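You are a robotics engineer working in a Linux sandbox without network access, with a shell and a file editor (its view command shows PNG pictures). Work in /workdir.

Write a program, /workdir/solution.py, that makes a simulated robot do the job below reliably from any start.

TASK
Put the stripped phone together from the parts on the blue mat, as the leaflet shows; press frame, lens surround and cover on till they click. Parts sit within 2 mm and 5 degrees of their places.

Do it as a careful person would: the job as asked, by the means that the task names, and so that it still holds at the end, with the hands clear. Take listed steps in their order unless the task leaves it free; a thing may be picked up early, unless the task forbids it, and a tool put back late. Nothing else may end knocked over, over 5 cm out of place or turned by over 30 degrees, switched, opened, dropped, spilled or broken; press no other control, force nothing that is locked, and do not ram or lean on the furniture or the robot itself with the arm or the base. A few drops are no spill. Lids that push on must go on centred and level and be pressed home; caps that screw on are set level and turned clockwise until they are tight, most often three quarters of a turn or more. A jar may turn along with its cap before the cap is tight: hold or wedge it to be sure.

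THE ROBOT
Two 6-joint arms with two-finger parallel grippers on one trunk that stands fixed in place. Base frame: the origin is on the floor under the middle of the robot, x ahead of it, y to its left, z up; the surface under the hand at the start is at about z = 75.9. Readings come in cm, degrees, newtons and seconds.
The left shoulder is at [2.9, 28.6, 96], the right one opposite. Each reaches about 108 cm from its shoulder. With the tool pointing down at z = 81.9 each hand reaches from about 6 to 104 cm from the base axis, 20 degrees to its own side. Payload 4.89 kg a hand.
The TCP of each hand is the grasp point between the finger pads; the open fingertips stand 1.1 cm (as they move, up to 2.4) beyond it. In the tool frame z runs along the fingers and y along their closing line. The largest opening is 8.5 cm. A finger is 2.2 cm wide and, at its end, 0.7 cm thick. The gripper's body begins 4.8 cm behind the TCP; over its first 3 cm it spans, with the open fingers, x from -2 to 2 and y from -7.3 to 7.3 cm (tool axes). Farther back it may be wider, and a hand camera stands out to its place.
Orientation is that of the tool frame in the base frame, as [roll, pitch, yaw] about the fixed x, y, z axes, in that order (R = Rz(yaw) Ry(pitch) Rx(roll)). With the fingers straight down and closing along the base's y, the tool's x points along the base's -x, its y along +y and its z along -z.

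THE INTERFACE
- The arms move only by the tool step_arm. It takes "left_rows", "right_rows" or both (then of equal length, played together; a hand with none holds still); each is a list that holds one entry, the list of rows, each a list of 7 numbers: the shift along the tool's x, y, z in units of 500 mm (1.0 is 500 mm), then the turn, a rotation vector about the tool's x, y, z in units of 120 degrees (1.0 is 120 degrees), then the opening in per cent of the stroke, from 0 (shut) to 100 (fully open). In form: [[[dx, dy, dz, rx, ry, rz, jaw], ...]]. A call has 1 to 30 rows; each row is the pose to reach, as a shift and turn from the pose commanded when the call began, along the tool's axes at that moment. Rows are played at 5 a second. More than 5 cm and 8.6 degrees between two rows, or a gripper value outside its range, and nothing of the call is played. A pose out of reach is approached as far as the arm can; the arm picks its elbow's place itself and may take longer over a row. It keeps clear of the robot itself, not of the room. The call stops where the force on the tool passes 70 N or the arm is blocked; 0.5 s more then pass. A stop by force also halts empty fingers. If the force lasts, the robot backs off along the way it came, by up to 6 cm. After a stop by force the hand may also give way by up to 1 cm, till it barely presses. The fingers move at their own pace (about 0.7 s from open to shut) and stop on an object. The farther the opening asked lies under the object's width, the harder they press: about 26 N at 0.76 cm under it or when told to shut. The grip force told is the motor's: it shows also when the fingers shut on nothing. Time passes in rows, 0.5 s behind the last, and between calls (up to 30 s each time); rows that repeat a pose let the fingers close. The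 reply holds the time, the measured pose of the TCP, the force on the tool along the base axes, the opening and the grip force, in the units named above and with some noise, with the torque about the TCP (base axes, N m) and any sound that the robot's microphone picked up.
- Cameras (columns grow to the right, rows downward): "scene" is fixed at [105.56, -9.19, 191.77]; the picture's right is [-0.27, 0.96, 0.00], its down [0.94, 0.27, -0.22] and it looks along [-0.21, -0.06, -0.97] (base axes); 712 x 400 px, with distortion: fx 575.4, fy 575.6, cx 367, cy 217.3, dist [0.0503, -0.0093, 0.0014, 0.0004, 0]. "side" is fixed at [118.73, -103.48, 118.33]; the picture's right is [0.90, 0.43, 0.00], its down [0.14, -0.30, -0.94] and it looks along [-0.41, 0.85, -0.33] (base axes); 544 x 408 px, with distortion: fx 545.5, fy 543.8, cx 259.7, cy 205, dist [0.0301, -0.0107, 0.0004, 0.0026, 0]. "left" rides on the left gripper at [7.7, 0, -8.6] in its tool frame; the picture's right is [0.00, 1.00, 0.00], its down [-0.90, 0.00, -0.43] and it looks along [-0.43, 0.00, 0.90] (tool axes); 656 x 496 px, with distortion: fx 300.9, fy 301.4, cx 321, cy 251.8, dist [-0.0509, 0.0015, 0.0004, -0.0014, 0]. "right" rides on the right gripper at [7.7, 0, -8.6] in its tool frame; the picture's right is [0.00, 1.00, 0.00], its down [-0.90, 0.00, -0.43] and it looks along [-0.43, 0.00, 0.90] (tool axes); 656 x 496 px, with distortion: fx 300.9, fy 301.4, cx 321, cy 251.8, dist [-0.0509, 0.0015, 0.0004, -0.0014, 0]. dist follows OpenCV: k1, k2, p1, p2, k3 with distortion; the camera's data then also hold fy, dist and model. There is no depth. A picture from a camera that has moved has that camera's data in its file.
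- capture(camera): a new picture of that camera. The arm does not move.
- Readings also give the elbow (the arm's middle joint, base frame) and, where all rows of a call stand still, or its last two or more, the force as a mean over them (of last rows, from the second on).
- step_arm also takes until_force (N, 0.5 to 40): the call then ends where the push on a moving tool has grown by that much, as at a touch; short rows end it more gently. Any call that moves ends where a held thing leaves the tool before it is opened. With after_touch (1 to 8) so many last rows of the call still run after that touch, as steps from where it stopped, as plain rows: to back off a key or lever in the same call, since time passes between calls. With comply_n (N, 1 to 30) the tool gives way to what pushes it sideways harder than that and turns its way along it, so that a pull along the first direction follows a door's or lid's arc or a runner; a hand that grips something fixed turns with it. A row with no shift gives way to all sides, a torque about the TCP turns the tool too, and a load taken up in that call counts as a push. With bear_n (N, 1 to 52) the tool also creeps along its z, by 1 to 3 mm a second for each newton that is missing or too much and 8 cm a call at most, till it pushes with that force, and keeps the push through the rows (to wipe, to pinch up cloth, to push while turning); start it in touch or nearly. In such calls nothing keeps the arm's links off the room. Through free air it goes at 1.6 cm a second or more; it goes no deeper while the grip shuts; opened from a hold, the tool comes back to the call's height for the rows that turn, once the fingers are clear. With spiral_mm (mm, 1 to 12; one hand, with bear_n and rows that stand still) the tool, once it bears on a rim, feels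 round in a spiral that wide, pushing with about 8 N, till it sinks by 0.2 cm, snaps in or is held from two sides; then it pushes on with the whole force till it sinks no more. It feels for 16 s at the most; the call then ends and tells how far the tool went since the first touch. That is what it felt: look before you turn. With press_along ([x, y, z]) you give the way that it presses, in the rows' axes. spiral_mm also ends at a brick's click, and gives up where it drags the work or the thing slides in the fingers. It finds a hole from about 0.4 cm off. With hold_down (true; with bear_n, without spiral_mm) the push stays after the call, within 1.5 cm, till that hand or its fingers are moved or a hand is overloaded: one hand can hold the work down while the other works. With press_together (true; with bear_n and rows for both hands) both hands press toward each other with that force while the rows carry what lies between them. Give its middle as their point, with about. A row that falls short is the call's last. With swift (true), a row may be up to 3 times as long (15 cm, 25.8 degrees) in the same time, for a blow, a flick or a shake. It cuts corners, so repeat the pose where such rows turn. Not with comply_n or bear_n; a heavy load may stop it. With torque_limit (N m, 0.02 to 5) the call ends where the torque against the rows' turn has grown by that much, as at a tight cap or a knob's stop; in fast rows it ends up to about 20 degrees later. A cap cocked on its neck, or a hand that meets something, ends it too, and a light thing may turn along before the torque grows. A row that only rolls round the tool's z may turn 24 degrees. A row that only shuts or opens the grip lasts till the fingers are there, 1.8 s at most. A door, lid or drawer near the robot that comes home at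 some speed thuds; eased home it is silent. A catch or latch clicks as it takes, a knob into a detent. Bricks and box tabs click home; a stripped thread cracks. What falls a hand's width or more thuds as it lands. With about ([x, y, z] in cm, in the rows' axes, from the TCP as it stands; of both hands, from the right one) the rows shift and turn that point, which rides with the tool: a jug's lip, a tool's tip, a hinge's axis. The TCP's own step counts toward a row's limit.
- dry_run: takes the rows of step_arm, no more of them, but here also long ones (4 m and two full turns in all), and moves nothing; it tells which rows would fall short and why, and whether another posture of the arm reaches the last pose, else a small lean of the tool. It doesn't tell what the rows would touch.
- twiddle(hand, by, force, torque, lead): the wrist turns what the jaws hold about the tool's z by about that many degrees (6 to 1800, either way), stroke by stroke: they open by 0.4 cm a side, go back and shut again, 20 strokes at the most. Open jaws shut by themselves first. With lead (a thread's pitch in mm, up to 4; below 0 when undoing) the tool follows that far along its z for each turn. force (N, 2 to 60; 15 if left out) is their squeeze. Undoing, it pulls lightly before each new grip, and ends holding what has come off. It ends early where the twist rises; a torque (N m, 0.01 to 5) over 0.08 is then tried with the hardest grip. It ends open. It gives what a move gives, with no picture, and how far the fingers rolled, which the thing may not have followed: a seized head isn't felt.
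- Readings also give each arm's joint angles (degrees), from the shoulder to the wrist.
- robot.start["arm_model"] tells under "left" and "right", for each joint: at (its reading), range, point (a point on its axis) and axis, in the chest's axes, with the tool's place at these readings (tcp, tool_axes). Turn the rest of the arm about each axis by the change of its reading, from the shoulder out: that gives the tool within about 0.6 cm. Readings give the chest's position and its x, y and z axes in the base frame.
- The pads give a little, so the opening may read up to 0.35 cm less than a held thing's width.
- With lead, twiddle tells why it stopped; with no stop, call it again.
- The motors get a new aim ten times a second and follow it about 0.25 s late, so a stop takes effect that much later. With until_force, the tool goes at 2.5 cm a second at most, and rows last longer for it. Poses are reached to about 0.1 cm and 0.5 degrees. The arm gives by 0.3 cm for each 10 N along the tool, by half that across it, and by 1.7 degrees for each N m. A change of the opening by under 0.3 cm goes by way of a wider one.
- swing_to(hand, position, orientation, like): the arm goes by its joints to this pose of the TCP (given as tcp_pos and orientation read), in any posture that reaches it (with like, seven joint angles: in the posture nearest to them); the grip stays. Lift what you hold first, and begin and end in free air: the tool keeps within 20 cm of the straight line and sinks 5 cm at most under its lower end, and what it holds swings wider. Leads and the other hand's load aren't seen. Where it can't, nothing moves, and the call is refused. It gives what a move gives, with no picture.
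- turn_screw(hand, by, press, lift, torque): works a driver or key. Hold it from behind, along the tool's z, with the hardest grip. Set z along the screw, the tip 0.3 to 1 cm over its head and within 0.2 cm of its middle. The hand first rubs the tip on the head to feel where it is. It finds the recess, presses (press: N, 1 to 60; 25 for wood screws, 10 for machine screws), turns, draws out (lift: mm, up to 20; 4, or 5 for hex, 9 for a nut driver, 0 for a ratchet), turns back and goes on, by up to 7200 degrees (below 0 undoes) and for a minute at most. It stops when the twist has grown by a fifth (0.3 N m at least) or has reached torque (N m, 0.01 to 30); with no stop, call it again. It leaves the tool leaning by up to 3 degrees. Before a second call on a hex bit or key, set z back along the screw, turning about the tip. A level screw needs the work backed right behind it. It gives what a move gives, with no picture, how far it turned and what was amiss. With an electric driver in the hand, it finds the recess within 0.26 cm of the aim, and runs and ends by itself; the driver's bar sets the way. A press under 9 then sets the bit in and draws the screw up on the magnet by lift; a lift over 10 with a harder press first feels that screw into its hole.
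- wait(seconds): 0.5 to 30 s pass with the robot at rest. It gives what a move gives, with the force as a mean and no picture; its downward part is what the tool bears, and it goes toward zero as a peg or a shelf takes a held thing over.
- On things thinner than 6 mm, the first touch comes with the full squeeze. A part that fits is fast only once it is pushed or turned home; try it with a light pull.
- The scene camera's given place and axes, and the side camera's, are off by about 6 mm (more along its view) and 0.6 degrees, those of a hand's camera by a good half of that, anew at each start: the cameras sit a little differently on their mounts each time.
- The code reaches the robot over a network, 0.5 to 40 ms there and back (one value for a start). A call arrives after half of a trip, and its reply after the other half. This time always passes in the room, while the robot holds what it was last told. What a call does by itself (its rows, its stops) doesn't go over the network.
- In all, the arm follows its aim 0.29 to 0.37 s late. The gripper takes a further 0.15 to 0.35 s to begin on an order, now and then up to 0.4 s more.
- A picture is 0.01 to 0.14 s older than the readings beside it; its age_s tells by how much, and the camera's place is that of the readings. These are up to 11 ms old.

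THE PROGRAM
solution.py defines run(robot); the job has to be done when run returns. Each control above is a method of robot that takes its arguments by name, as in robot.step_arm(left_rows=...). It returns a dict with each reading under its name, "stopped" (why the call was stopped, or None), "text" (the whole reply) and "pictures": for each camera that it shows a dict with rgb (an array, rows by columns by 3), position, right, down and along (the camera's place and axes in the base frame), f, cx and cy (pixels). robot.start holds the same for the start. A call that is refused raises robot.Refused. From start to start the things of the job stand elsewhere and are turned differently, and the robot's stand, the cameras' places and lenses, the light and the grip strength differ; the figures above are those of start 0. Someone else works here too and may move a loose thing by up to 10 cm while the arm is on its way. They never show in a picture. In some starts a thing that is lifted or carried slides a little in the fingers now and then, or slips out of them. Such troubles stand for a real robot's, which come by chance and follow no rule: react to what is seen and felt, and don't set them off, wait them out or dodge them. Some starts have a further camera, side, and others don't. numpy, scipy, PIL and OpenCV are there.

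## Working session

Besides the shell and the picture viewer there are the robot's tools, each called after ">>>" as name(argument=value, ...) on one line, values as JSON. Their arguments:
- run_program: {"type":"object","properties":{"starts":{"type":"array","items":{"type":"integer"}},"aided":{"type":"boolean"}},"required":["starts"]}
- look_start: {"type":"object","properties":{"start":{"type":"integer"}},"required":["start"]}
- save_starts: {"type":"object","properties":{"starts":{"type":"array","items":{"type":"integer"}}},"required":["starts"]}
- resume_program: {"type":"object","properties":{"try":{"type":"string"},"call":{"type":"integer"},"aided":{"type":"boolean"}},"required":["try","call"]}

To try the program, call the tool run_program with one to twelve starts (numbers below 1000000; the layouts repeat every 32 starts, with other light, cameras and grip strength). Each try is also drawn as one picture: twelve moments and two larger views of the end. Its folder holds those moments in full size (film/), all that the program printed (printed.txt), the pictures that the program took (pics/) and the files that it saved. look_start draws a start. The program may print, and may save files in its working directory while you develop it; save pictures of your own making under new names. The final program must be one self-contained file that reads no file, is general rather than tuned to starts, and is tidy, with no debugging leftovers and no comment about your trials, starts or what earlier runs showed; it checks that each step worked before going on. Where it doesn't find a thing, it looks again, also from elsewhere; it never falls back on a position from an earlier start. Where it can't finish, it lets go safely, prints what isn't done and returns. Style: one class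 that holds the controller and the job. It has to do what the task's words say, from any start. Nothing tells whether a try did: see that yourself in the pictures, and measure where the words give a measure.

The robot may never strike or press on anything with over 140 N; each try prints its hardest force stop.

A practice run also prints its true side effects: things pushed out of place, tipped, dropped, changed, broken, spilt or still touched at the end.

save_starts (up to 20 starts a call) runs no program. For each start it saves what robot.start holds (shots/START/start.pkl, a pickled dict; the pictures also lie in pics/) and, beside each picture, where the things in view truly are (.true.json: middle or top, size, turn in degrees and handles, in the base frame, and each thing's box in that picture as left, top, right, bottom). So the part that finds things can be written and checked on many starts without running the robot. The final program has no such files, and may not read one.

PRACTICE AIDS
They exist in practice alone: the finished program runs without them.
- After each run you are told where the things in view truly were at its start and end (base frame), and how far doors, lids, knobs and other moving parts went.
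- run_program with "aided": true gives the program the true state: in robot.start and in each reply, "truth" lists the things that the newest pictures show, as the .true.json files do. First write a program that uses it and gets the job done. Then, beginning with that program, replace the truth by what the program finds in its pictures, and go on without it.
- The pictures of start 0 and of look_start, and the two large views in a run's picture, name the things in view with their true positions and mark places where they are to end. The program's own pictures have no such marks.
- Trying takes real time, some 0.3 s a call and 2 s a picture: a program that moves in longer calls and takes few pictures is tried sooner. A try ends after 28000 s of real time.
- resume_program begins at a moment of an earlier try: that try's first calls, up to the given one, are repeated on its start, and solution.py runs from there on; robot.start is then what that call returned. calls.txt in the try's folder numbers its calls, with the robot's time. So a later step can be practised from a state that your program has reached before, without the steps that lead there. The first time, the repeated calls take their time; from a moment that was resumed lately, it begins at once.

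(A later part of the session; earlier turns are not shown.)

```bash
cd /workdir; wc -l dev/job.py; sed -n 1,420p dev/job.py
```

```text
1068 dev/job.py
"""Rebuilds the stripped phone on the blue mat with the left arm and its camera.

Lengths are in cm, angles in degrees, poses are 4 x 4 matrices in the base frame. In the frame of a
part, x points to the top end of the phone, y to its left, and the origin is the middle of its underside.
"""
from collections import namedtuple
from functools import lru_cache

import cv2
import numpy as np
from scipy import fft
from scipy.optimize import least_squares
from scipy.spatial.transform import Rotation

# A rounded rectangle at height z on a part: a flat "mark", the rim of a "hole" or the outline of a "body".
Shape = namedtuple("Shape", "kind x y half_x half_y radius z colour", defaults=(None,))
# base: the part that carries it; seat: its place there; rim: how high above the seat its pocket begins;
# tips: how high above its underside the fingertips grip; turns: how many ways round it looks the same;
# presses: the spots (x, y, z) where it is pushed home; clicks: whether it snaps in;
# shine: by what factor it may look brighter or darker, as it catches the light.
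Part = namedtuple("Part", "name shapes base seat rim tips turns presses clicks shine",
                  defaults=(None, None, 0.3, 0.0, 1, (), False, 1.2))
View = namedtuple("View", "rgb gain lens camera tool opening")

BLUE, SHADE, BLACK, DARK = (52, 122, 192), (30, 80, 140), (35, 36, 42), (62, 65, 74)
GREY, SILVER, GOLD, CREAM = (140, 148, 158), (195, 203, 210), (205, 180, 105), (190, 198, 165)

CHASSIS = Part("chassis", (
    Shape("mark", 0, 0, 7.96, 3.56, 0.8, 0.3, GREY),
    Shape("mark", -0.85, 0, 4.1, 2.8, 0.2, 0, DARK),
    Shape("mark", -0.85, -1.5, 3.52, 0.565, 0.15, 0, CREAM),
    Shape("mark", -0.85, 1.5, 3.52, 0.565, 0.15, 0, CREAM),
    Shape("mark", 5.7, -0.8, 1.3, 1.7, 0.2, 0, (200, 130, 70)),
    Shape("mark", 4.86, 2.0, 0.4, 0.4, 0.4, 0, BLACK),
    Shape("mark", 6.61, 2.0, 0.5, 0.5, 0.5, 0, BLACK),
    Shape("mark", -6.05, -2.69, 0.4, 0.4, 0.4, 0, DARK),
    Shape("mark", -6.5, 2.3, 0.8, 0.8, 0.2, 0, (85, 88, 98))))
BOARD = Part("logic board", (
    Shape("body", 0, 0, 2.0, 3.335, 0.6, 0.2, (35, 85, 130)),
    Shape("mark", 0, 2.0, 1.9, 1.01, 0.3, 0.22, BLACK),
    Shape("hole", -0.87, 2.0, 0.64, 0.64, 0.03, 0.22, SHADE),
    Shape("hole", 0.88, 2.0, 0.745, 0.745, 0.03, 0.22, SHADE),
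    Shape("mark", 0.54, -2.05, 0.95, 0.845, 0.03, 0.29, SILVER),
    Shape("mark", 0.09, -0.15, 1.3, 0.845, 0.03, 0.29, SILVER),
    Shape("mark", -1.57, -1.9, 0.2, 0.69, 0.03, 0.29, CREAM)),
    CHASSIS, (5.745, 0, 0), presses=((0, -0.15, 0.325),))
SMALL_CAMERA = Part("small camera", (
    Shape("body", 0, 0, 0.595, 0.595, 0.1, 0.32, BLACK),),
    BOARD, (-0.87, 2.0, 0), turns=4, presses=((-0.1, 0, 0.435),))
LARGE_CAMERA = Part("large camera", (
    Shape("body", 0, 0, 0.705, 0.705, 0.12, 0.34, (115, 125, 130)),
    Shape("mark", 0, 0, 0.555, 0.555, 0.555, 0.365, BLACK)),
    BOARD, (0.88, 2.0, 0), turns=4, presses=((0.15, 0, 0.42),), shine=2.0)
SOCKET = Part("socket board", (
    Shape("body", 0, 0, 1.145, 1.41, 0.15, 0.2, (45, 110, 70)),
    Shape("mark", -0.79, 0.4, 0.34, 0.41, 0.03, 0.355, SILVER),
    Shape("mark", 0.8, -0.1, 0.195, 0.9, 0.03, 0.33, SILVER),
    Shape("mark", -0.71, -0.8, 0.19, 0.19, 0.03, 0.32, GOLD)),
    CHASSIS, (-6.6, -0.375, 0), presses=((0, 0, 0.425),))
MOTOR = Part("vibration motor", (
    Shape("body", 0, 0, 0.62, 0.62, 0.2, 0.37, GOLD),),
    CHASSIS, (-6.05, -2.69, 0), turns=4, presses=((0, 0, 0.385),), shine=1.6)
SPEAKER = Part("loudspeaker", (
    Shape("body", 0, 0, 1.145, 1.02, 0.1, 0.37, DARK),
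    Shape("mark", 0.3, 0, 0.605, 0.75, 0.03, 0.39, SILVER)),
    CHASSIS, (-6.6, 2.32, 0), tips=0.03, presses=((0, 0, 0.415),))
BATTERY = Part("battery", (
    Shape("body", 0, 0, 4.28, 2.935, 0.2, 0.39, (48, 50, 58)),
    Shape("mark", 3.98, 0, 0.3, 2.92, 0.03, 0.395, (215, 185, 55))),
    CHASSIS, (-0.85, 0, 0), tips=-0.04, presses=((0, 0, 0.43),))
FRAME = Part("inner frame", (
    Shape("body", 0, 0, 8.2, 3.8, 1.0, 0.62, (55, 75, 115)),
    Shape("mark", 0, 0, 8.03, 3.63, 0.85, 0.625, (115, 155, 210)),
    Shape("hole", -1.0, 0, 4.595, 3.63, 0.03, 0.625, SHADE),
    Shape("hole", 5.745, 2.0, 1.735, 1.085, 0.05, 0.625, SHADE),
    Shape("mark", 5.2, -1.0, 0.8, 1.3, 0.2, 0.635, DARK),
    Shape("mark", -7.0, -1.98, 0.355, 0.61, 0.05, 0.635, (185, 205, 230))),
    CHASSIS, (0, 0, -0.07), rim=0.4, tips=0.05, presses=((5.2, -0.5, 0.66), (-6.7, 0, 0.66)), clicks=True)
SURROUND = Part("lens surround", (
    Shape("body", 0, 0, 1.95, 1.3, 0.6, 0.38, (105, 115, 135)),
    Shape("mark", 0, 0, 1.75, 1.1, 0.45, 0.4, (25, 26, 30)),
    Shape("mark", 0.84, 0, 0.735, 0.735, 0.735, 0.435, (95, 125, 170)),
    Shape("mark", 0.84, 0, 0.5, 0.5, 0.5, 0.435, DARK),
    Shape("mark", -0.105, -0.645, 0.17, 0.17, 0.17, 0.4, SILVER)),
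    FRAME, (5.745, 2.0, 0.52), rim=0.1, tips=0.06, presses=((0, 0, 0.47),), clicks=True)
COVER = Part("cover", (
    Shape("body", 0, 0, 8.12, 3.72, 1.0, 0.11, (40, 135, 125)),
    Shape("hole", 5.75, 2.0, 1.99, 1.335, 0.6, 0.11, SHADE)),
    FRAME, (0, 0, 0.62), rim=0.3, tips=-0.16, presses=((0, 0, 0.17), (-6, 0, 0.17), (5.5, -1.5, 0.17)), clicks=True)
LEAFLET = (BOARD, SMALL_CAMERA, LARGE_CAMERA, SOCKET, MOTOR, SPEAKER, BATTERY, FRAME, SURROUND, COVER)

# Heights against the floor of the chassis: the mat, and the pads on it that hold the parts.
MAT_LEVEL, PAD_LEVEL = -1.62, -0.82
MAT = Shape("body", 0, 0, 12.5, 30.0, 0, MAT_LEVEL)
# How far from the middle of the mat the hand may turn round with room to spare.
VIEW_HALF = 24.8
# As blocks: the fixture with its stops and the floor of the chassis; the ribs; the bars that carry the frame.
FIXTURE = Shape("body", 0, 0, 9.3, 4.7, 0, -0.24)
SOLID = (FIXTURE, Shape("body", 0, 0, 9.3, 1.8, 0, -0.01), Shape("body", 0, 0, 8.2, 3.8, 0, 0),
         *(Shape("body", x, y, 0.7, 0.5, 0, 0.16) for x in (-6.1, 6.1) for y in (-4.2, 4.2)))
RIBS = tuple(Shape("body", x, y, half_x, half_y, 0, 0.3) for x, y, half_x, half_y in (
    (5.7, 0, 2.25, 3.56), (-6.55, 0, 1.4, 3.56), (0, 3.28, 7.9, 0.3), (0, -3.28, 7.9, 0.3)))
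BARS = tuple(Shape("body", x, 0, 0.4, 4.4, 0, 0) for x in (-5.6, 5.6))
WORK_CENTRE, WORK_REACH = (72.0, 15.0, 78.1), (25, 30)

STROKE = 8.5
FINGER_HALF, FINGER_THICK, FINGER_GAP = 1.1, 0.75, 0.4
# A finger is thicker from some way above its tip.
KNUCKLE_HEIGHT, KNUCKLE_THICK = 0.8, 1.7
# The arm's stiffness in N per cm, and the force in N of a light touch.
STIFFNESS, TOUCH = 22.0, 2.5
# How far from its due height a part may be felt and still be in.
FLUSH = 0.095
DOWN = np.diag([-1.0, 1.0, -1.0, 1.0])
# How far a fit may take a pose: x, y, z, and the turns about them.
SLIDING = (1.0, 1.0, 1e-3, 1e-3, 1e-3, 10.0)
NUDGED = (0.02, 0.02, 1e-3, 1e-3, 1e-3, 1.0)
LEVEL = (1.0, 1.0, 1.0, 1e-3, 1e-3, 10.0)
FREE = (1.0, 1.0, 1.0, 10.0, 10.0, 10.0)


class PhoneRebuild:
    """The arm's controller, the vision and the job."""

    def __init__(self, robot):
        self.robot = robot
        self.reading = robot.start
        self.bias = np.zeros(3)
        self.bias_samples = []
        self.aim = self.tool()
        self.opening = STROKE
        self.mount = self.shift(7.68, 0, -8.58) @ self.turn(y=-25.47) @ self.turn(z=90)
        self.mount_fix = np.eye(4)
        self.mat = None
        self.poses = {}
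        self.pads = []
        self.overview = []
        self.earlier = None
        self.done = []
        self.held = self.hold = None
        self.failed_grasps = []
        self.catches = 0
        self.disturbed = False

    # ---- geometry

    @staticmethod
    def shift(x=0.0, y=0.0, z=0.0):
        pose = np.eye(4)
        pose[:3, 3] = x, y, z
        return pose

    @staticmethod
    def turn(x=0.0, y=0.0, z=0.0):
        pose = np.eye(4)
        pose[:3, :3] = Rotation.from_rotvec([x, y, z], degrees=True).as_matrix()
        return pose

    @classmethod
    def motion(cls, step):
        return cls.shift(*step[:3]) @ cls.turn(*step[3:])

    @staticmethod
    def offset(pose, goal):
        """Shift and rotation vector from pose to goal, along the axes of pose."""
        change = np.linalg.inv(pose) @ goal
        return np.r_[change[:3, 3], Rotation.from_matrix(change[:3, :3]).as_rotvec(degrees=True)]

    @staticmethod
    def apply(pose, points):
        return np.asarray(points, float) @ pose[:3, :3].T + pose[:3, 3]

    @staticmethod
    def yaw(pose):
        return np.degrees(np.arctan2(pose[1, 0] - pose[0, 1], pose[0, 0] + pose[1, 1]))

    @staticmethod
    def tilt(pose):
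        return np.degrees(np.arccos(min(1.0, abs(pose[2, 2]))))

    @classmethod
    def levelled(cls, pose, z=None):
        return cls.shift(pose[0, 3], pose[1, 3], pose[2, 3] if z is None else z) @ cls.turn(z=cls.yaw(pose))

    @staticmethod
    def fingertip(opening):
        """How far the fingertips stand beyond the TCP."""
        return float(np.sqrt(5.5 ** 2 - (opening / 2 - 0.66) ** 2) - 3.075)

    # ---- the arm

    def tool(self):
        pose = self.shift(*(np.array(self.reading["left_tcp_pos"]) + self.bias))
        pose[:3, :3] = Rotation.from_euler("xyz", self.reading["left_orientation"], degrees=True).as_matrix()
        return pose

    def width(self):
        return self.reading["left_grip_width"]

    def push(self):
        """The upward force on the tool."""
        return self.reading.get("left_mean force", self.reading["left_force"])[2]

    def posture(self, pose):
        """For a pose of the tool: the arm's spare reach, its heading, its last joint, and the height of its wrist."""
        model = self.robot.start["arm_model"]["left"]
        points, axes = np.array(model["point"]), np.array(model["axis"])
        aside = abs((points[5] - points[0]) @ axes[1])
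        links = sum(np.linalg.norm(np.cross(points[b] - points[a], axes[1])) for a, b in ((1, 3), (3, 4)))
        wrist_link = abs((points[6] - points[5]) @ axes[5])
        hand = abs((np.array(model["tcp"]) - points[5]) @ axes[6])
        shoulder = points[0] + self.robot.start["chest position"]
        wrist = self.apply(pose, (0, 0, -hand)) - shoulder
        heading = np.arctan2(wrist[1], wrist[0]) + np.arcsin(min(1.0, aside / np.hypot(*wrist[:2])))
        ahead = np.array([np.cos(heading), np.sin(heading), 0.0])
        link = np.cross((ahead[1], -ahead[0], 0.0), pose[:3, 2])
        wrist -= wrist_link * link / np.linalg.norm(link)
        roll = np.arctan2(-link @ pose[:3, 1], -link @ pose[:3, 0])
        return links - np.hypot(wrist @ ahead, wrist[2]), np.degrees(heading), np.degrees(roll), (shoulder + wrist)[2]

    def allowed(self, pose):
        """Whether the arm reaches a pose, with wrist and camera clear of what stands on and beside the mat."""
        slack, _, roll, wrist = self.posture(pose)
        camera = self.apply(np.linalg.inv(self.mat) @ pose, self.mount[:3, 3])
        return (slack > 0.8 and abs(roll) < 171 and wrist > self.mat[2, 3] + 7.2
                and abs(camera[1]) < MAT.half_y + 1 and camera[2] > 4)

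    def twist(self, pose):
        """The turn of the tool about its axis, counted within the range of the last joint, and its lean."""
        near = sum(self.posture(pose)[1:3])
        twist = (self.yaw(pose @ DOWN) - near + 180) % 360 - 180 + near
        return twist, Rotation.from_matrix((pose @ DOWN @ self.turn(z=-twist))[:3, :3]).as_rotvec(degrees=True)

    def line(self, start, goal, step):
        (twist0, lean0), (twist1, lean1) = self.twist(start), self.twist(goal)
        travel = goal[:3, 3] - start[:3, 3]
        angle = abs(twist1 - twist0) + np.linalg.norm(lean1 - lean0)
        count = max(1, int(np.ceil(max(np.linalg.norm(travel) / step, angle / 7.5))))
        return [self.shift(*(start[:3, 3] + share * travel)) @ self.turn(*(lean0 + share * (lean1 - lean0)))
                @ self.turn(z=twist0 + share * (twist1 - twist0)) @ DOWN
                for share in np.arange(1, count + 1) / count]

    def go(self, *goals, opening=None, step=3.0, rest=1):
        """Moves through the goals in straight lines. Tells whether the arm got through unhindered."""
        if opening is not None:
            self.opening = float(np.clip(opening, 0, STROKE))
        path = [self.aim]
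        for goal in goals:
            path += self.line(path[-1], goal, step)
        path = path[1:] + [path[-1]] * rest
        for first in range(0, len(path), 30):
            chunk = path[first:first + 30]
            rows = [[*(self.offset(self.aim, pose) / (50, 50, 50, 120, 120, 120)).tolist(),
                     100 * self.opening / STROKE] for pose in chunk]
            self.reading = self.robot.step_arm(left_rows=[rows])
            self.aim = chunk[-1]
            if not self.attend():
                self.aim = self.tool()
                return False
        return True

    def listen(self, reply):
        heard = " ".join(line for line in reply["text"].splitlines() if "heard" in line)
        self.catches += heard.count("snap") + heard.count("click") - heard.count("pop")

    def attend(self):
        """Notes the sounds of a move and the loss of a held part. Tells whether all went as planned."""
        self.listen(self.reading)
        if self.held and self.reading["left_finger_force"] < 2:
            self.poses[self.held.name] = self.resting(self.held, self.tool() @ self.hold)
            self.held = None
            return False
        short = "out of reach" in self.reading["text"] and np.abs(self.offset(self.aim, self.tool())[:3]).max() > 0.25
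        return not self.reading["stopped"] and not short

    def grip(self, opening):
        return self.go(opening=opening, rest=3)

    @staticmethod
    def fingers(width, gap=0.0):
        """The lower corners of the fingers, about the middle between their tips, with z up along them."""
        return np.array([(x, sign * (width / 2 + y), z) for x in (-FINGER_HALF, 0, FINGER_HALF) for sign in (-1, 1)
                         for y, z in ((0.1, 0), (gap + FINGER_THICK, 0), (gap + KNUCKLE_THICK, KNUCKLE_HEIGHT))])

    def travel(self, goal, opening=None):
        """Goes to the goal over all that stands on the mat. A part is carried slowly, and low lest it fall far."""
        step, room, floor = (2.0, 0.45, PAD_LEVEL + 0.3) if self.held else (3.0, 1.2, 0.5)
        points = (0, 0, self.fingertip(self.width() if self.held else 1.3)) - self.fingers(self.width())
        if self.held:
            points = np.vstack([points, self.apply(self.hold, self.footprint(self.held))])
        route, heights = [self.aim] + self.line(self.aim, goal, 0.9 * step), []
        for pose in route:
            lowest = self.apply(pose, points)
            ground = np.maximum(self.ground(lowest, self.held, 2.5), self.mat[2, 3] + floor)
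            heights.append(pose[2, 3] + max(0.0, (ground + room - lowest[:, 2]).max()))
        heights = np.minimum(np.maximum.accumulate(heights), np.maximum.accumulate(heights[::-1])[::-1])
        route = [self.shift(z=height - pose[2, 3]) @ pose for height, pose in zip(heights, route)]
        if opening is not None and heights[0] > self.aim[2, 3] + 0.1 and not self.go(route[0], rest=0):
            return False
        return self.go(*route, goal, opening=opening, step=step, rest=2)

    def settle(self, goal, across, along, tries=16):
        """The joints stick and slip, so the goal is approached anew till the reading is near enough."""
        trim = np.zeros(3)
        for attempt in range(tries):
            target = self.shift(*trim) @ goal
            if not self.go(*([self.shift(z=0.3) @ target] if attempt else []), target, step=0.4, rest=2):
                return False
            error = goal[:3, 3] - self.tool()[:3, 3]
            if self.push() > TOUCH / 2:
                error[2] = 0
            ease = 1 + max(0, attempt - 7) / 4
            if np.abs(error[:2]).max() < across * ease and abs(error[2]) < along * ease:
                break
            trim += 0.35 * error
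        return True

    def feel(self, lowest, force):
        """Sinks in small steps till it meets about that force, at most to the lowest height. Tells if it met it."""
        while self.push() < 0.65 * force and self.aim[2, 3] > lowest + 0.01:
            step = min(0.06 + (force - self.push()) / STIFFNESS, self.aim[2, 3] - lowest)
            if not self.go(self.shift(z=-step) @ self.aim, step=0.4, rest=3):
                break
        return self.push() >= 0.65 * force

    def tip_height(self):
        return self.tool()[2, 3] - self.fingertip(self.width())

    def ease_off(self):
        force = self.push()
        if force > TOUCH / 2:
            self.go(self.shift(z=force / STIFFNESS + 0.15) @ self.aim, step=0.05 + force / 100, rest=0)

    # ---- pictures

    def view_of(self, picture, on_hand):
        camera = self.shift(*picture["position"])
        left, _, right = np.linalg.svd(np.column_stack([picture[axis] for axis in ("right", "down", "along")]))
        camera[:3, :3] = left @ right
        lens = (picture["f"], picture.get("fy", picture["f"]), picture["cx"], picture["cy"],
                *picture.get("dist", np.zeros(5)))
        tool = camera @ np.linalg.inv(self.mount) if on_hand else None
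        rgb = np.asarray(picture["rgb"], np.float32)
        return View(rgb, self.exposure(rgb), lens, camera, tool, self.width())

    def look(self):
        reply = self.robot.capture(camera="left")
        self.listen(reply)
        view = self.view_of(reply["pictures"]["left"], True)
        self.bias_samples.append(view.tool[:3, 3] - self.reading["left_tcp_pos"])
        bias = np.median(self.bias_samples[-7:], axis=0)
        self.aim = self.shift(*(bias - self.bias)) @ self.aim
        self.bias = bias
        return view

    def viewpoint(self, target, twist, distance):
        """A pose that shows a point ahead of the fingers, leaning only as far as the arm's reach demands."""
        heading = np.radians(self.posture(self.shift(*target) @ DOWN)[1])
        poses = [self.shift(*target) @ self.turn(lean * np.sin(heading), -lean * np.cos(heading)) @ self.turn(z=twist)
                 @ self.shift(2, 0, max(distance, 5.5 + 3.2 * np.tan(np.radians(lean)))) @ DOWN
                 for lean in range(0, 60, 3)]
        return next(filter(self.allowed, poses), None)

    def eye(self, view):
        return view.camera if view.tool is None else view.camera @ self.mount_fix

    def project(self, view, points):
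        eye = self.eye(view)
        local = (points - eye[:3, 3]) @ eye[:3, :3]
        depth = np.maximum(local[..., 2], 1e-3)
        x, y = np.clip(local[..., 0] / depth, -2, 2), np.clip(local[..., 1] / depth, -2, 2)
        fx, fy, cx, cy, k1, k2, p1, p2, k3 = view.lens
        r2 = x * x + y * y
        gain = 1 + r2 * (k1 + r2 * (k2 + r2 * k3))
        return np.stack([fx * (x * gain + 2 * p1 * x * y + p2 * (r2 + 2 * x * x)) + cx,
                         fy * (y * gain + p1 * (r2 + 2 * y * y) + 2 * p2 * x * y) + cy], axis=-1)

    def visible(self, view, points):
        """Which points lie in the picture and not behind the gripper."""
        pixels = self.project(view, points)
        seen = ((pixels > 4) & (pixels < np.array(view.rgb.shape[1::-1]) - 5)).all(axis=-1)
        if view.tool is None:
            return seen
        to_tool = np.linalg.inv(view.tool)
        eye = self.apply(to_tool, self.eye(view)[:3, 3])
        ray = self.apply(to_tool, points) - eye
        for plane in (FINGER_HALF, 0.0, -FINGER_HALF):
            share = (plane - eye[0]) / np.minimum(ray[..., 0], -1e-6)
            aside = np.abs(eye[1] + share * ray[..., 1]) - view.opening / 2
            height = self.fingertip(view.opening) - eye[2] - share * ray[..., 2]
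            outside = FINGER_THICK + 0.1 + np.interp(height, (0.7, 0.9, 2.5, 3.5), (0, 0.8, 1.2, 6))
            finger = (height > -0.08) & (aside > -0.06) & (aside < outside)
            seen &= ~((share < 1.02) & (finger | (height > 4.4)))
        return seen

    # ---- finding parts

    @staticmethod
    @lru_cache
    def outline(part):
        """Points along the edges of a part: place, outward normal, and index of the shape."""
        spacing = np.clip(part.shapes[0].half_x / 14, 0.06, 0.2)
        rows = []
        for index, shape in enumerate(part.shapes):
            half = np.array([shape.half_x, shape.half_y])
            if shape.radius >= half.max():
                normals = [(np.cos(angle), np.sin(angle)) for angle in np.arange(20) * np.pi / 10]
                spots = [half * normal for normal in normals]
            else:
                spots, normals = [], []
                for normal in np.array([(1, 0), (0, 1), (-1, 0), (0, -1)]):
                    side = np.abs(normal[::-1])
                    length = half @ side - max(shape.radius, 0.08)
                    for along in np.linspace(-length, length, max(2, int(2 * length / spacing))):
                        spots.append(half * normal + along * side)
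                        normals.append(normal)
            rows += [(shape.x + x, shape.y + y, shape.z, *normal, 0, index) for (x, y), normal in zip(spots, normals)]
        rows = np.array(rows)
        return rows[:, :3], rows[:, 3:6], rows[:, 6].astype(int)
```

```bash
cd /workdir; sed -n 420,800p dev/job.py
```

```text
    def contour(self, part, pose, view):
        """The edge points of a part that this view may show: a body's near sides have a lower edge too."""
        points, normals, index = self.outline(part)
        sight = self.apply(np.linalg.inv(pose), self.eye(view)[:3, 3]) - points
        facing = (sight * normals).sum(axis=1) / np.abs(sight[:, 2])
        kind = np.array([shape.kind for shape in part.shapes])[index]
        near, seated = (kind == "body") & (facing > 0.15), self.in_place(part, pose)
        keep = ~((kind == "hole") & (facing < -0.15)) & ~(near & seated)
        for other in LEAFLET:
            if other.name in self.done and self.covers(other, part):
                place, body = self.seat_in(other, part), other.shapes[0]
                keep &= (np.abs(points[:, :2] - place[:2]) > (body.half_x + 0.1, body.half_y + 0.1)).any(axis=1)
        lower = np.r_[np.zeros(keep.sum(), bool), np.ones((keep & near).sum(), bool)]
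        points = np.vstack([points[keep], points[keep & near] * (1, 1, 0)])
        normals = np.vstack([normals[keep], normals[keep & near]])
        seen = self.visible(view, self.apply(pose, points))
        return points[seen], normals[seen], (seen & ~lower).sum()

    @staticmethod
    def covers(other, part):
        return part in (other.base, other.base.base)

    @staticmethod
    def seat_in(other, part):
        return np.add(other.seat, 0 if other.base is part else other.base.seat)

    def edges(self, view, pose, points, normals, reach):
        """Searches the picture across each edge point. Gives pixel, direction and whether an edge is there."""
        pixels = self.project(view, self.apply(pose, points))
        along = self.project(view, self.apply(pose, points + 0.01 * np.cross((0, 0, 1), normals))) - pixels
        along /= np.linalg.norm(along, axis=1, keepdims=True) + 1e-9
        across = along[:, ::-1] * (1, -1)
        steps = np.arange(-reach - 1, reach + 1.01, 0.25)
        grid = (pixels[:, None, None] + steps[:, None, None] * across[:, None, None]
                + np.array([-1.0, 0, 1])[:, None] * along[:, None, None]).astype(np.float32)
        samples = cv2.remap(view.rgb, grid.reshape(len(pixels), -1, 2), None, cv2.INTER_CUBIC)
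        profile = samples.reshape(len(pixels), len(steps), 3, 3).mean(axis=2)
        slope = np.linalg.norm(profile[:, 6:] - profile[:, :-6], axis=2)
        before, here, after, steps = slope[:, :-2], slope[:, 1:-1], slope[:, 2:], steps[4:-4]
        worth = np.sqrt(here) * np.exp(-0.5 * (steps / reach) ** 2) * ((here >= before) & (here > after))
        pick = np.arange(len(pixels)), worth.argmax(axis=1)
        bend = np.minimum(before[pick] - 2 * here[pick] + after[pick], -1e-6)
        distance = steps[pick[1]] + 0.125 * (before[pick] - after[pick]) / bend
        found = (worth[pick] > 0) & (here[pick] > 7)
        return pixels + np.where(found, distance, 0)[:, None] * across, across, found

    def misfit(self, sightings, pose):
        return np.concatenate([((self.project(view, self.apply(pose, points)) - pixels) * across).sum(axis=1)
                               for view, points, pixels, across in sightings])

    def fit(self, part, start, views, spread, reaches=(4, 2.5, 1.5, 1.5)):
        """Fits a part's pose to the edges in the views. Gives it and the share of its edges that are met."""
        pose, state, share = start, np.zeros(6), 0.0
        stiffness = np.array(spread) ** -2.0
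        for reach in reaches:
            sightings, total = [], 0
            for view in views:
                points, normals, count = self.contour(part, pose, view)
                if len(points):
                    pixels, across, found = self.edges(view, pose, points, normals, reach)
                    sightings.append((view, points[found], pixels[found], across[found]))
                    total += count
            if sum(len(sighting[1]) for sighting in sightings) < 10:
                return pose, 0.0
            for tolerance in reach * np.array([1, 0.5, 0.3, 0.25]):
                error = self.misfit(sightings, pose)
                slopes = np.array([(self.misfit(sightings, start @ self.motion(state + 1e-3 * unit)) - error) / 1e-3
                                   for unit in np.eye(6)])
                weighted = slopes / (1 + (error / tolerance) ** 2) ** 2
                state -= np.linalg.solve(weighted @ slopes.T + np.diag(stiffness), weighted @ error + stiffness * state)
                pose = start @ self.motion(state)
            share = (np.abs(self.misfit(sightings, pose)) < 0.7).sum() / max(total, 10)
        return pose, share

    def fit_widely(self, part, rough, views, spread):
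        """The best of the fits from several starts round a rough pose: a parallel edge can hold one back."""
        return max((self.fit(part, rough @ self.shift(x, y), views, spread, (6, 4, 2.5, 1.5, 1.5))
                    for x in (0, -0.2, 0.2) for y in (0, -0.2, 0.2)), key=lambda fit: fit[1])

    @classmethod
    def paint(cls, part, spots, blur):
        """The colours of a part at spots of its top, and how much of each spot belongs to it."""
        colours, mask = 0, cls.outside(part.shapes[0], spots) < -blur
        for shape in part.shapes:
            cover = np.clip(0.5 - cls.outside(shape, spots) / blur, 0, 1)
            colours += cover * (np.multiply.outer(shape.colour, np.ones_like(cover)) - colours)
            if shape.kind == "hole":
                mask = mask * (1 - cover)
        return colours, mask

    @classmethod
    @lru_cache(400)
    def drawing(cls, part, yaw, scale, size):
        """A part from above, in layers: the doubled directions of its edges, its colours and its mask."""
        spin = cls.turn(z=yaw)
        spots = (np.moveaxis(np.mgrid[-size:size + 1, -size:size + 1], 0, -1) * scale) @ spin[:2, :2]
        colours, mask = cls.paint(part, spots, scale)
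        mask = mask / mask.sum()
        points, normals, _ = cls.outline(part)
        cells = np.rint(cls.apply(spin, points)[:, :2] / scale).astype(int) + size
        doubled = 2 * (np.arctan2(normals[:, 1], normals[:, 0]) + np.radians(yaw))
        edges = np.zeros(mask.shape, complex)
        np.add.at(edges, tuple(cells.T), np.exp(1j * doubled) / len(points))
        return np.float32([edges.real, edges.imag, *(colours * mask), mask, (colours ** 2).sum(axis=0) * mask])

    @staticmethod
    def outside(shape, spots):
        """How far spots lie outside a shape, seen from above."""
        x = np.abs(spots[..., 0] - shape.x) - shape.half_x + shape.radius
        y = np.abs(spots[..., 1] - shape.y) - shape.half_y + shape.radius
        return np.hypot(np.maximum(x, 0), np.maximum(y, 0)) + np.minimum(np.maximum(x, y), 0) - shape.radius

    def search(self, part, view, plane, reach, swing=180):
        """Looks for a part that lies on a plane, near its origin. Gives the best (score, pose) pairs."""
        body = part.shapes[0]
        radius = np.hypot(body.half_x, body.half_y)
        pixel = np.linalg.norm((self.eye(view) - plane)[:3, 3]) / view.lens[0]
        scale = round(max(np.clip(radius / 20, 0.07, 0.28), pixel), 2)
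        size = int(radius / scale) + 2
        half = np.ceil(np.broadcast_to(reach, 2) / scale).astype(int) + size
        cells = np.moveaxis(np.mgrid[-half[0]:half[0] + 1, -half[1]:half[1] + 1], 0, -1) * scale
        surface = self.apply(plane, np.dstack([cells, np.full(cells.shape[:2], body.z)]))
        image = cv2.remap(cv2.GaussianBlur(view.rgb, (0, 0), 0.4 * scale / pixel),
                          self.project(view, surface).astype(np.float32), None, cv2.INTER_LINEAR) * view.gain
        seen = np.float32(self.visible(view, surface))
        dx, dy = (cv2.Sobel(image, cv2.CV_32F, *order) / 8 for order in ((0, 1), (1, 0)))
        xx, yy, xy = ((a * b).sum(axis=2) for a, b in ((dx, dx), (dy, dy), (dx, dy)))
        layers = np.array([(xx - yy) / (xx + yy + 150), 2 * xy / (xx + yy + 150), *np.moveaxis(image, 2, 0),
                           (image ** 2).sum(axis=2), np.ones_like(seen)]) * seen
        padded = [fft.next_fast_len(length, True) for length in seen.shape]
        spectra = fft.rfft2(layers, padded)
        cells = cells[size:-size, size:-size]
        best, best_yaw = np.full(cells.shape[:2], -1.0), np.zeros(cells.shape[:2])
        pitch = int(np.clip(np.degrees(2 * scale / radius), 4, 10))
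        count = int(min(swing, 180 / part.turns) / pitch + 0.5)
        for yaw in range(-count * pitch, count * pitch + 1, pitch):
            kernels = fft.rfft2(self.drawing(part, yaw, scale, size), padded).conj()
            terms = spectra * kernels
            sums = fft.irfft2([terms[:2].sum(axis=0), spectra[6] * kernels[5], terms[2:5].sum(axis=0), *terms[5:]],
                              padded)
            lines, shown, *products = sums[:, :best.shape[0], :best.shape[1]]
            score = lines / np.maximum(shown, 0.7) * self.kinship(part, *(products / np.maximum(shown, 0.05)))
            score[shown < 0.4] = -1
            best_yaw[score > best] = yaw
            best = np.maximum(best, score)
        found = []
        for _ in range(6):
            cell = np.unravel_index(best.argmax(), best.shape)
            if best[cell] > 0.12:
                found.append((float(best[cell]), plane @ self.shift(*cells[cell]) @ self.turn(z=best_yaw[cell])))
            best[np.linalg.norm(cells - cells[cell], axis=2) < body.half_y] = -1
        return found

    @staticmethod
    def kinship(part, shared, seen, known):
        """From the mean products of the colours seen and those known of a part to a figure between 0 and 1."""
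        gain = np.clip(shared / np.maximum(known, 1), 1 / part.shine, part.shine)
        return 1 / (1 + np.maximum(seen - 2 * gain * shared + gain ** 2 * known, 0) / 110 ** 2)

    def likeness(self, part, pose, views):
        """How well the colours seen at a pose match those of a part."""
        spots = self.footprint(part, 13) * 0.9 + (0, 0, part.shapes[0].z)
        colours, mask = self.paint(part, spots, 0.05)
        points, figures = self.apply(pose, spots), []
        for view in views:
            shown = self.visible(view, points) & (mask > 0.5)
            if shown.sum() > 10:
                pixels = self.project(view, points[shown])[None].astype(np.float32)
                seen, known = cv2.remap(view.rgb, pixels, None, cv2.INTER_LINEAR)[0] * view.gain, colours.T[shown]
                products = np.mean([seen * known, seen ** 2, known ** 2], axis=1).sum(axis=1)
                figures.append(self.kinship(part, *products))
        return float(np.mean(figures)) if figures else 0.0

    @staticmethod
    def exposure(rgb):
        """The gain that gives the mat its usual brightness."""
        red, green, blue = rgb[::4, ::4].reshape(-1, 3).T
        mat = (blue > 1.25 * green) & (green > 1.5 * red) & (blue > 70)
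        if mat.sum() < 100:
            return 1.0
        return float(np.clip((BLUE[1] + BLUE[2]) / np.percentile((green + blue)[mat], 60), 0.6, 1.8))

    # ---- what stands on the mat

    def loose(self):
        return [part for part in LEAFLET if part.name not in self.done]

    def seat(self, part):
        return self.poses[part.base.name] @ self.shift(*part.seat)

    def in_place(self, part, pose):
        if part.base is None or part.base.name not in self.poses:
            return False
        error = self.offset(self.seat(part), pose)
        return np.hypot(*error[:2]) < 0.18 and abs(error[2]) < 0.15 and np.linalg.norm(error[3:]) < 4.5

    def upright(self, part, pose):
        """Of the ways round in which a part looks the same, the one nearest to the phone's."""
        pitch = 360 / part.turns
        return pose @ self.turn(z=pitch * np.round(self.yaw(np.linalg.inv(pose) @ self.mat) / pitch))

    @staticmethod
    def footprint(part, count=5):
        body, shares = part.shapes[0], np.linspace(-1, 1, count)
        return np.array([(x * body.half_x, y * body.half_y, 0) for x in shares for y in shares])

    @staticmethod
    def thickness(part):
        return max(shape.z for shape in part.shapes)

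    def ground(self, points, but, margin=0.0):
        """The height of the highest thing within a margin of each point, leaving one part out."""
        blocks = [(shape, self.mat) for shape in SOLID + RIBS] + self.pads
        blocks += [(part.shapes[0]._replace(z=self.thickness(part)), self.poses[part.name])
                   for part in LEAFLET if part is not but and part.name in self.poses]
        return self.highest(blocks, points, margin)

    def highest(self, blocks, points, margin=0.0):
        heights = np.full(np.shape(points)[:-1], self.mat[2, 3] + MAT_LEVEL)
        for shape, pose in blocks:
            local = self.apply(np.linalg.inv(pose), points)
            local[..., 2] = shape.z
            top = np.where(self.outside(shape, local) < margin, self.apply(pose, local)[..., 2], -np.inf)
            heights = np.maximum(heights, top)
        return heights

    def resting(self, part, pose):
        """Roughly where a part comes to lie if it is let go at a pose."""
        return self.levelled(pose, float(self.ground(self.apply(pose, self.footprint(part) * 0.7), part).mean()))

    def on_phone(self, pose, margin=0.0):
        return self.outside(FIXTURE, self.offset(self.mat, pose)) < margin

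    def near_seat(self, part, pose):
        error = self.offset(self.seat(part), pose)
        return np.hypot(*error[:2]) < 0.5 + part.shapes[0].half_y / 4 and abs(error[5]) < 10

    # ---- setting up

    def find_chassis(self):
        home = self.aim
        for x, y in ((0, 0), (0, 15), (-10, -10), (10, 0)):
            self.go(self.shift(x, y) @ home, step=4)
            scene = self.view_of(self.robot.capture(camera="scene")["pictures"]["scene"], False)
            for view in (self.look(), scene):
                found = self.search(CHASSIS, view, self.shift(*WORK_CENTRE), WORK_REACH)
                if found and found[0][0] > 0.33 and self.calibrate(found[0][1]):
                    return True
        return False

    def calibrate(self, pose):
        """Learns how the camera sits on the hand, from views round the chassis and a touch of its floor."""
        self.mat, sightings = pose, []
        self.travel(pose @ self.shift(0, 0, 14) @ DOWN)
        for x, y, z, yaw in ((0, 0, 14, 0), (1, 2, 7, 40), (1, 3, 4.5, 90), (5, 0, 4.5, 0), (0, -3, 4.5, -90),
                             (-1, 0, 4, 0)):
            self.go(pose @ self.shift(x, y, z) @ self.turn(z=yaw) @ DOWN)
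            view = self.look()
            found = self.search(CHASSIS, view, pose, 5, 12)
            seen, share = self.fit_widely(CHASSIS, found[0][1] if found else pose, [view], FREE)
            if share < 0.7:
                return False
            sightings.append((view, seen))
            pose = self.levelled(seen)
        pose = self.reconcile(sightings, pose)
        floor = pose @ self.shift(CHASSIS.shapes[1].x, 0, self.fingertip(0)) @ DOWN
        self.go(self.shift(z=1.2) @ floor, opening=0, rest=4)
        if not self.feel(floor[2, 3] - 1.5, 4):
            return False
        rise = self.tip_height() - pose[2, 3]
        self.mount_fix = self.shift(*(rise * view.camera[2, :3])) @ self.mount_fix
        self.poses[CHASSIS.name] = self.mat = self.shift(z=rise) @ pose
        return True

    def reconcile(self, sightings, rough):
        """Corrects the camera's mount so that all views show the chassis at one level pose, and gives that pose."""
        outlines = [self.contour(CHASSIS, seen, view)[0] for view, seen in sightings]
        pixels = [self.project(view, self.apply(seen, points)) for (view, seen), points in zip(sightings, outlines)]

        def unpack(state):
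            self.mount_fix = self.motion(state[:6])
            return rough @ self.shift(*state[6:9]) @ self.turn(z=state[9])

        def errors(state):
            pose = unpack(state)
            misses = [self.project(view, self.apply(pose, points)) - shown
                      for (view, _), points, shown in zip(sightings, outlines, pixels)]
            return np.r_[np.vstack(misses).ravel(), 10 * state[:3]]

        return unpack(least_squares(errors, np.zeros(10)).x)

    def survey(self):
        """Finds the loose parts in views of the whole mat, the large ones first."""
        targets = [self.mat @ self.shift(0, y, PAD_LEVEL) for y in (17, 0, -17)]
        self.overview, places = [], {}
        for target in targets:
            tool = self.viewpoint(target[:3, 3], self.yaw(self.mat), 15)
            if tool is not None:
                self.travel(tool, opening=STROKE)
            self.overview.append(self.look())
        for part in sorted(self.loose(), key=lambda part: -part.shapes[0].half_y):
            found = [(score * (1 if self.outside(MAT, self.offset(self.mat, pose)) < 0 else 0.6), pose)
                     for view, target in zip(self.overview, targets)
                     for score, pose in self.search(part, view, target, 15)]
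            for score, pose in sorted(found, key=lambda pair: -pair[0]):
                if score > 0.28 and not self.on_phone(pose) and all(
                        self.outside(other.shapes[0], self.offset(place, pose)) > 0 for other, place in places.items()):
                    places[part] = self.poses[part.name] = self.upright(part, pose)
                    break
        self.pads = self.pads or [(pad, pose) for part, pose in places.items() for pad in self.pads_of(part)]

    @staticmethod
    def pads_of(part):
        halves = np.array([part.shapes[0].half_x, part.shapes[0].half_y])
        return BARS if part is FRAME else [Shape("body", 0, 0, *(halves - np.clip(halves / 4, 0.2, 0.5)), 0, 0)]

    # ---- finding a part again

    def candidates(self, part, view, guess, reach):
        """Poses near the guess at which a view may show the part, level or else leaning on something."""
        heights = self.mat[2, 3] - guess[2, 3] + np.array([MAT_LEVEL, PAD_LEVEL, -0.2, 0.4])
        found = [pair for z in heights for pair in self.search(part, view, self.shift(z=z) @ guess, reach)[:3]]
        if max((score for score, _ in found), default=0) < 0.55:
            swing = 32 if part.shapes[0].half_y > 2 else 180
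            for z in heights[1:]:
                for lean in (-24, -12, 12, 24):
                    for turn in (self.turn(x=lean), self.turn(y=lean)):
                        found += self.search(part, view, self.shift(z=z - 0.3) @ guess @ turn, reach, swing)[:1]
        found = [(score - self.doubt(part, pose, guess), pose) for score, pose in found
                 if score > 0.22 and (self.on_phone(guess, 2.5) or not self.on_phone(pose))]
        found.sort(key=lambda pair: -pair[0])
        return [self.upright(part, pose) for score, pose in found[:8] if score > found[0][0] - 0.3]

    def doubt(self, part, pose, guess):
        """What speaks against a pose: its distance from the guess, and that nothing known would bear it there."""
        underside = self.apply(pose, self.footprint(part, 25))
        sunk = (self.ground(underside, part) - underside[:, 2]).max()
        misfit = max(-sunk, 0) if self.on_phone(pose) else abs(sunk)
        return 0.02 * np.hypot(*self.offset(guess, pose)[:2]) + min(misfit, 0.25)

    def merit(self, part, pose, views, spread):
        """Fits a part to the views. Gives how well its edges and colours are met, and the pose."""
        pose, share = self.fit(part, pose, views, spread)
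        return share * self.likeness(part, pose, views), pose

    def refine(self, part, rough, views):
        """Fits a part from a rough pose in the ways that it may lie: tilted, level, or flat on mat or pad."""
        free = self.fit(part, rough, views, FREE, (8, 5, 3))[0]
        merit, free = self.merit(part, free, views, FREE)
        fits = [(merit - (0.1 if self.tilt(free) > 1 + 5 / part.shapes[0].half_x else 0.25), free)]
        merit, level = self.merit(part, self.levelled(free), views, LEVEL)
        fits.append((merit - 0.03, level))
        return fits + [self.merit(part, self.levelled(free, z), views, SLIDING)
                       for z in self.mat[2, 3] + np.array([MAT_LEVEL, PAD_LEVEL]) if abs(z - free[2, 3]) < 0.6]

    def mistaken(self, part, pose, merit):
        """Whether a find is something else: it is stuck in the fixture, or was there before the part left its place."""
        underside = self.apply(pose, self.footprint(part) * 0.7)
        sunk = (self.highest([(shape, self.mat) for shape in SOLID], underside) - underside[:, 2]).max()
        if self.on_phone(pose) and part.shapes[0].half_x < 1.5 and sunk > 0.12:
            return True
        place, views = self.earlier
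        return (place is not None and np.hypot(*self.offset(place, pose)[:2]) > 1
                and any(self.merit(part, pose, [view], NUDGED)[0] > 0.7 * merit for view in views))

    def locate(self, part, guess, reach=4.5):
        """Looks at a part from three sides, near a guess. Gives its pose however it lies, or None."""
        tool = self.grasp(part, self.levelled(guess), plain=True)[0]
        last = self.yaw(self.mat) if tool is None else self.twist(tool)[0]
        inward = self.yaw(self.mat) + np.copysign(90, self.offset(self.mat, guess)[1])
        first = min(last - 90, last + 90, key=lambda twist: abs(twist - inward) + abs(twist) / 10)
        views, poses = [], [guess]
        for twist, distance in zip(np.linspace(first, last, 3), (9, 5.5, 5.5)):
            target = np.clip(self.offset(self.mat, poses[0])[:3], (-20, -VIEW_HALF, PAD_LEVEL), (20, VIEW_HALF, 0.4))
            tool = self.viewpoint(self.apply(self.mat, target), twist, distance)
            if tool is not None and self.travel(tool, opening=0):
                views.append(self.look())
                if len(views) == 1:
                    poses = self.candidates(part, views[0], self.levelled(guess), reach)
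                if not poses:
```

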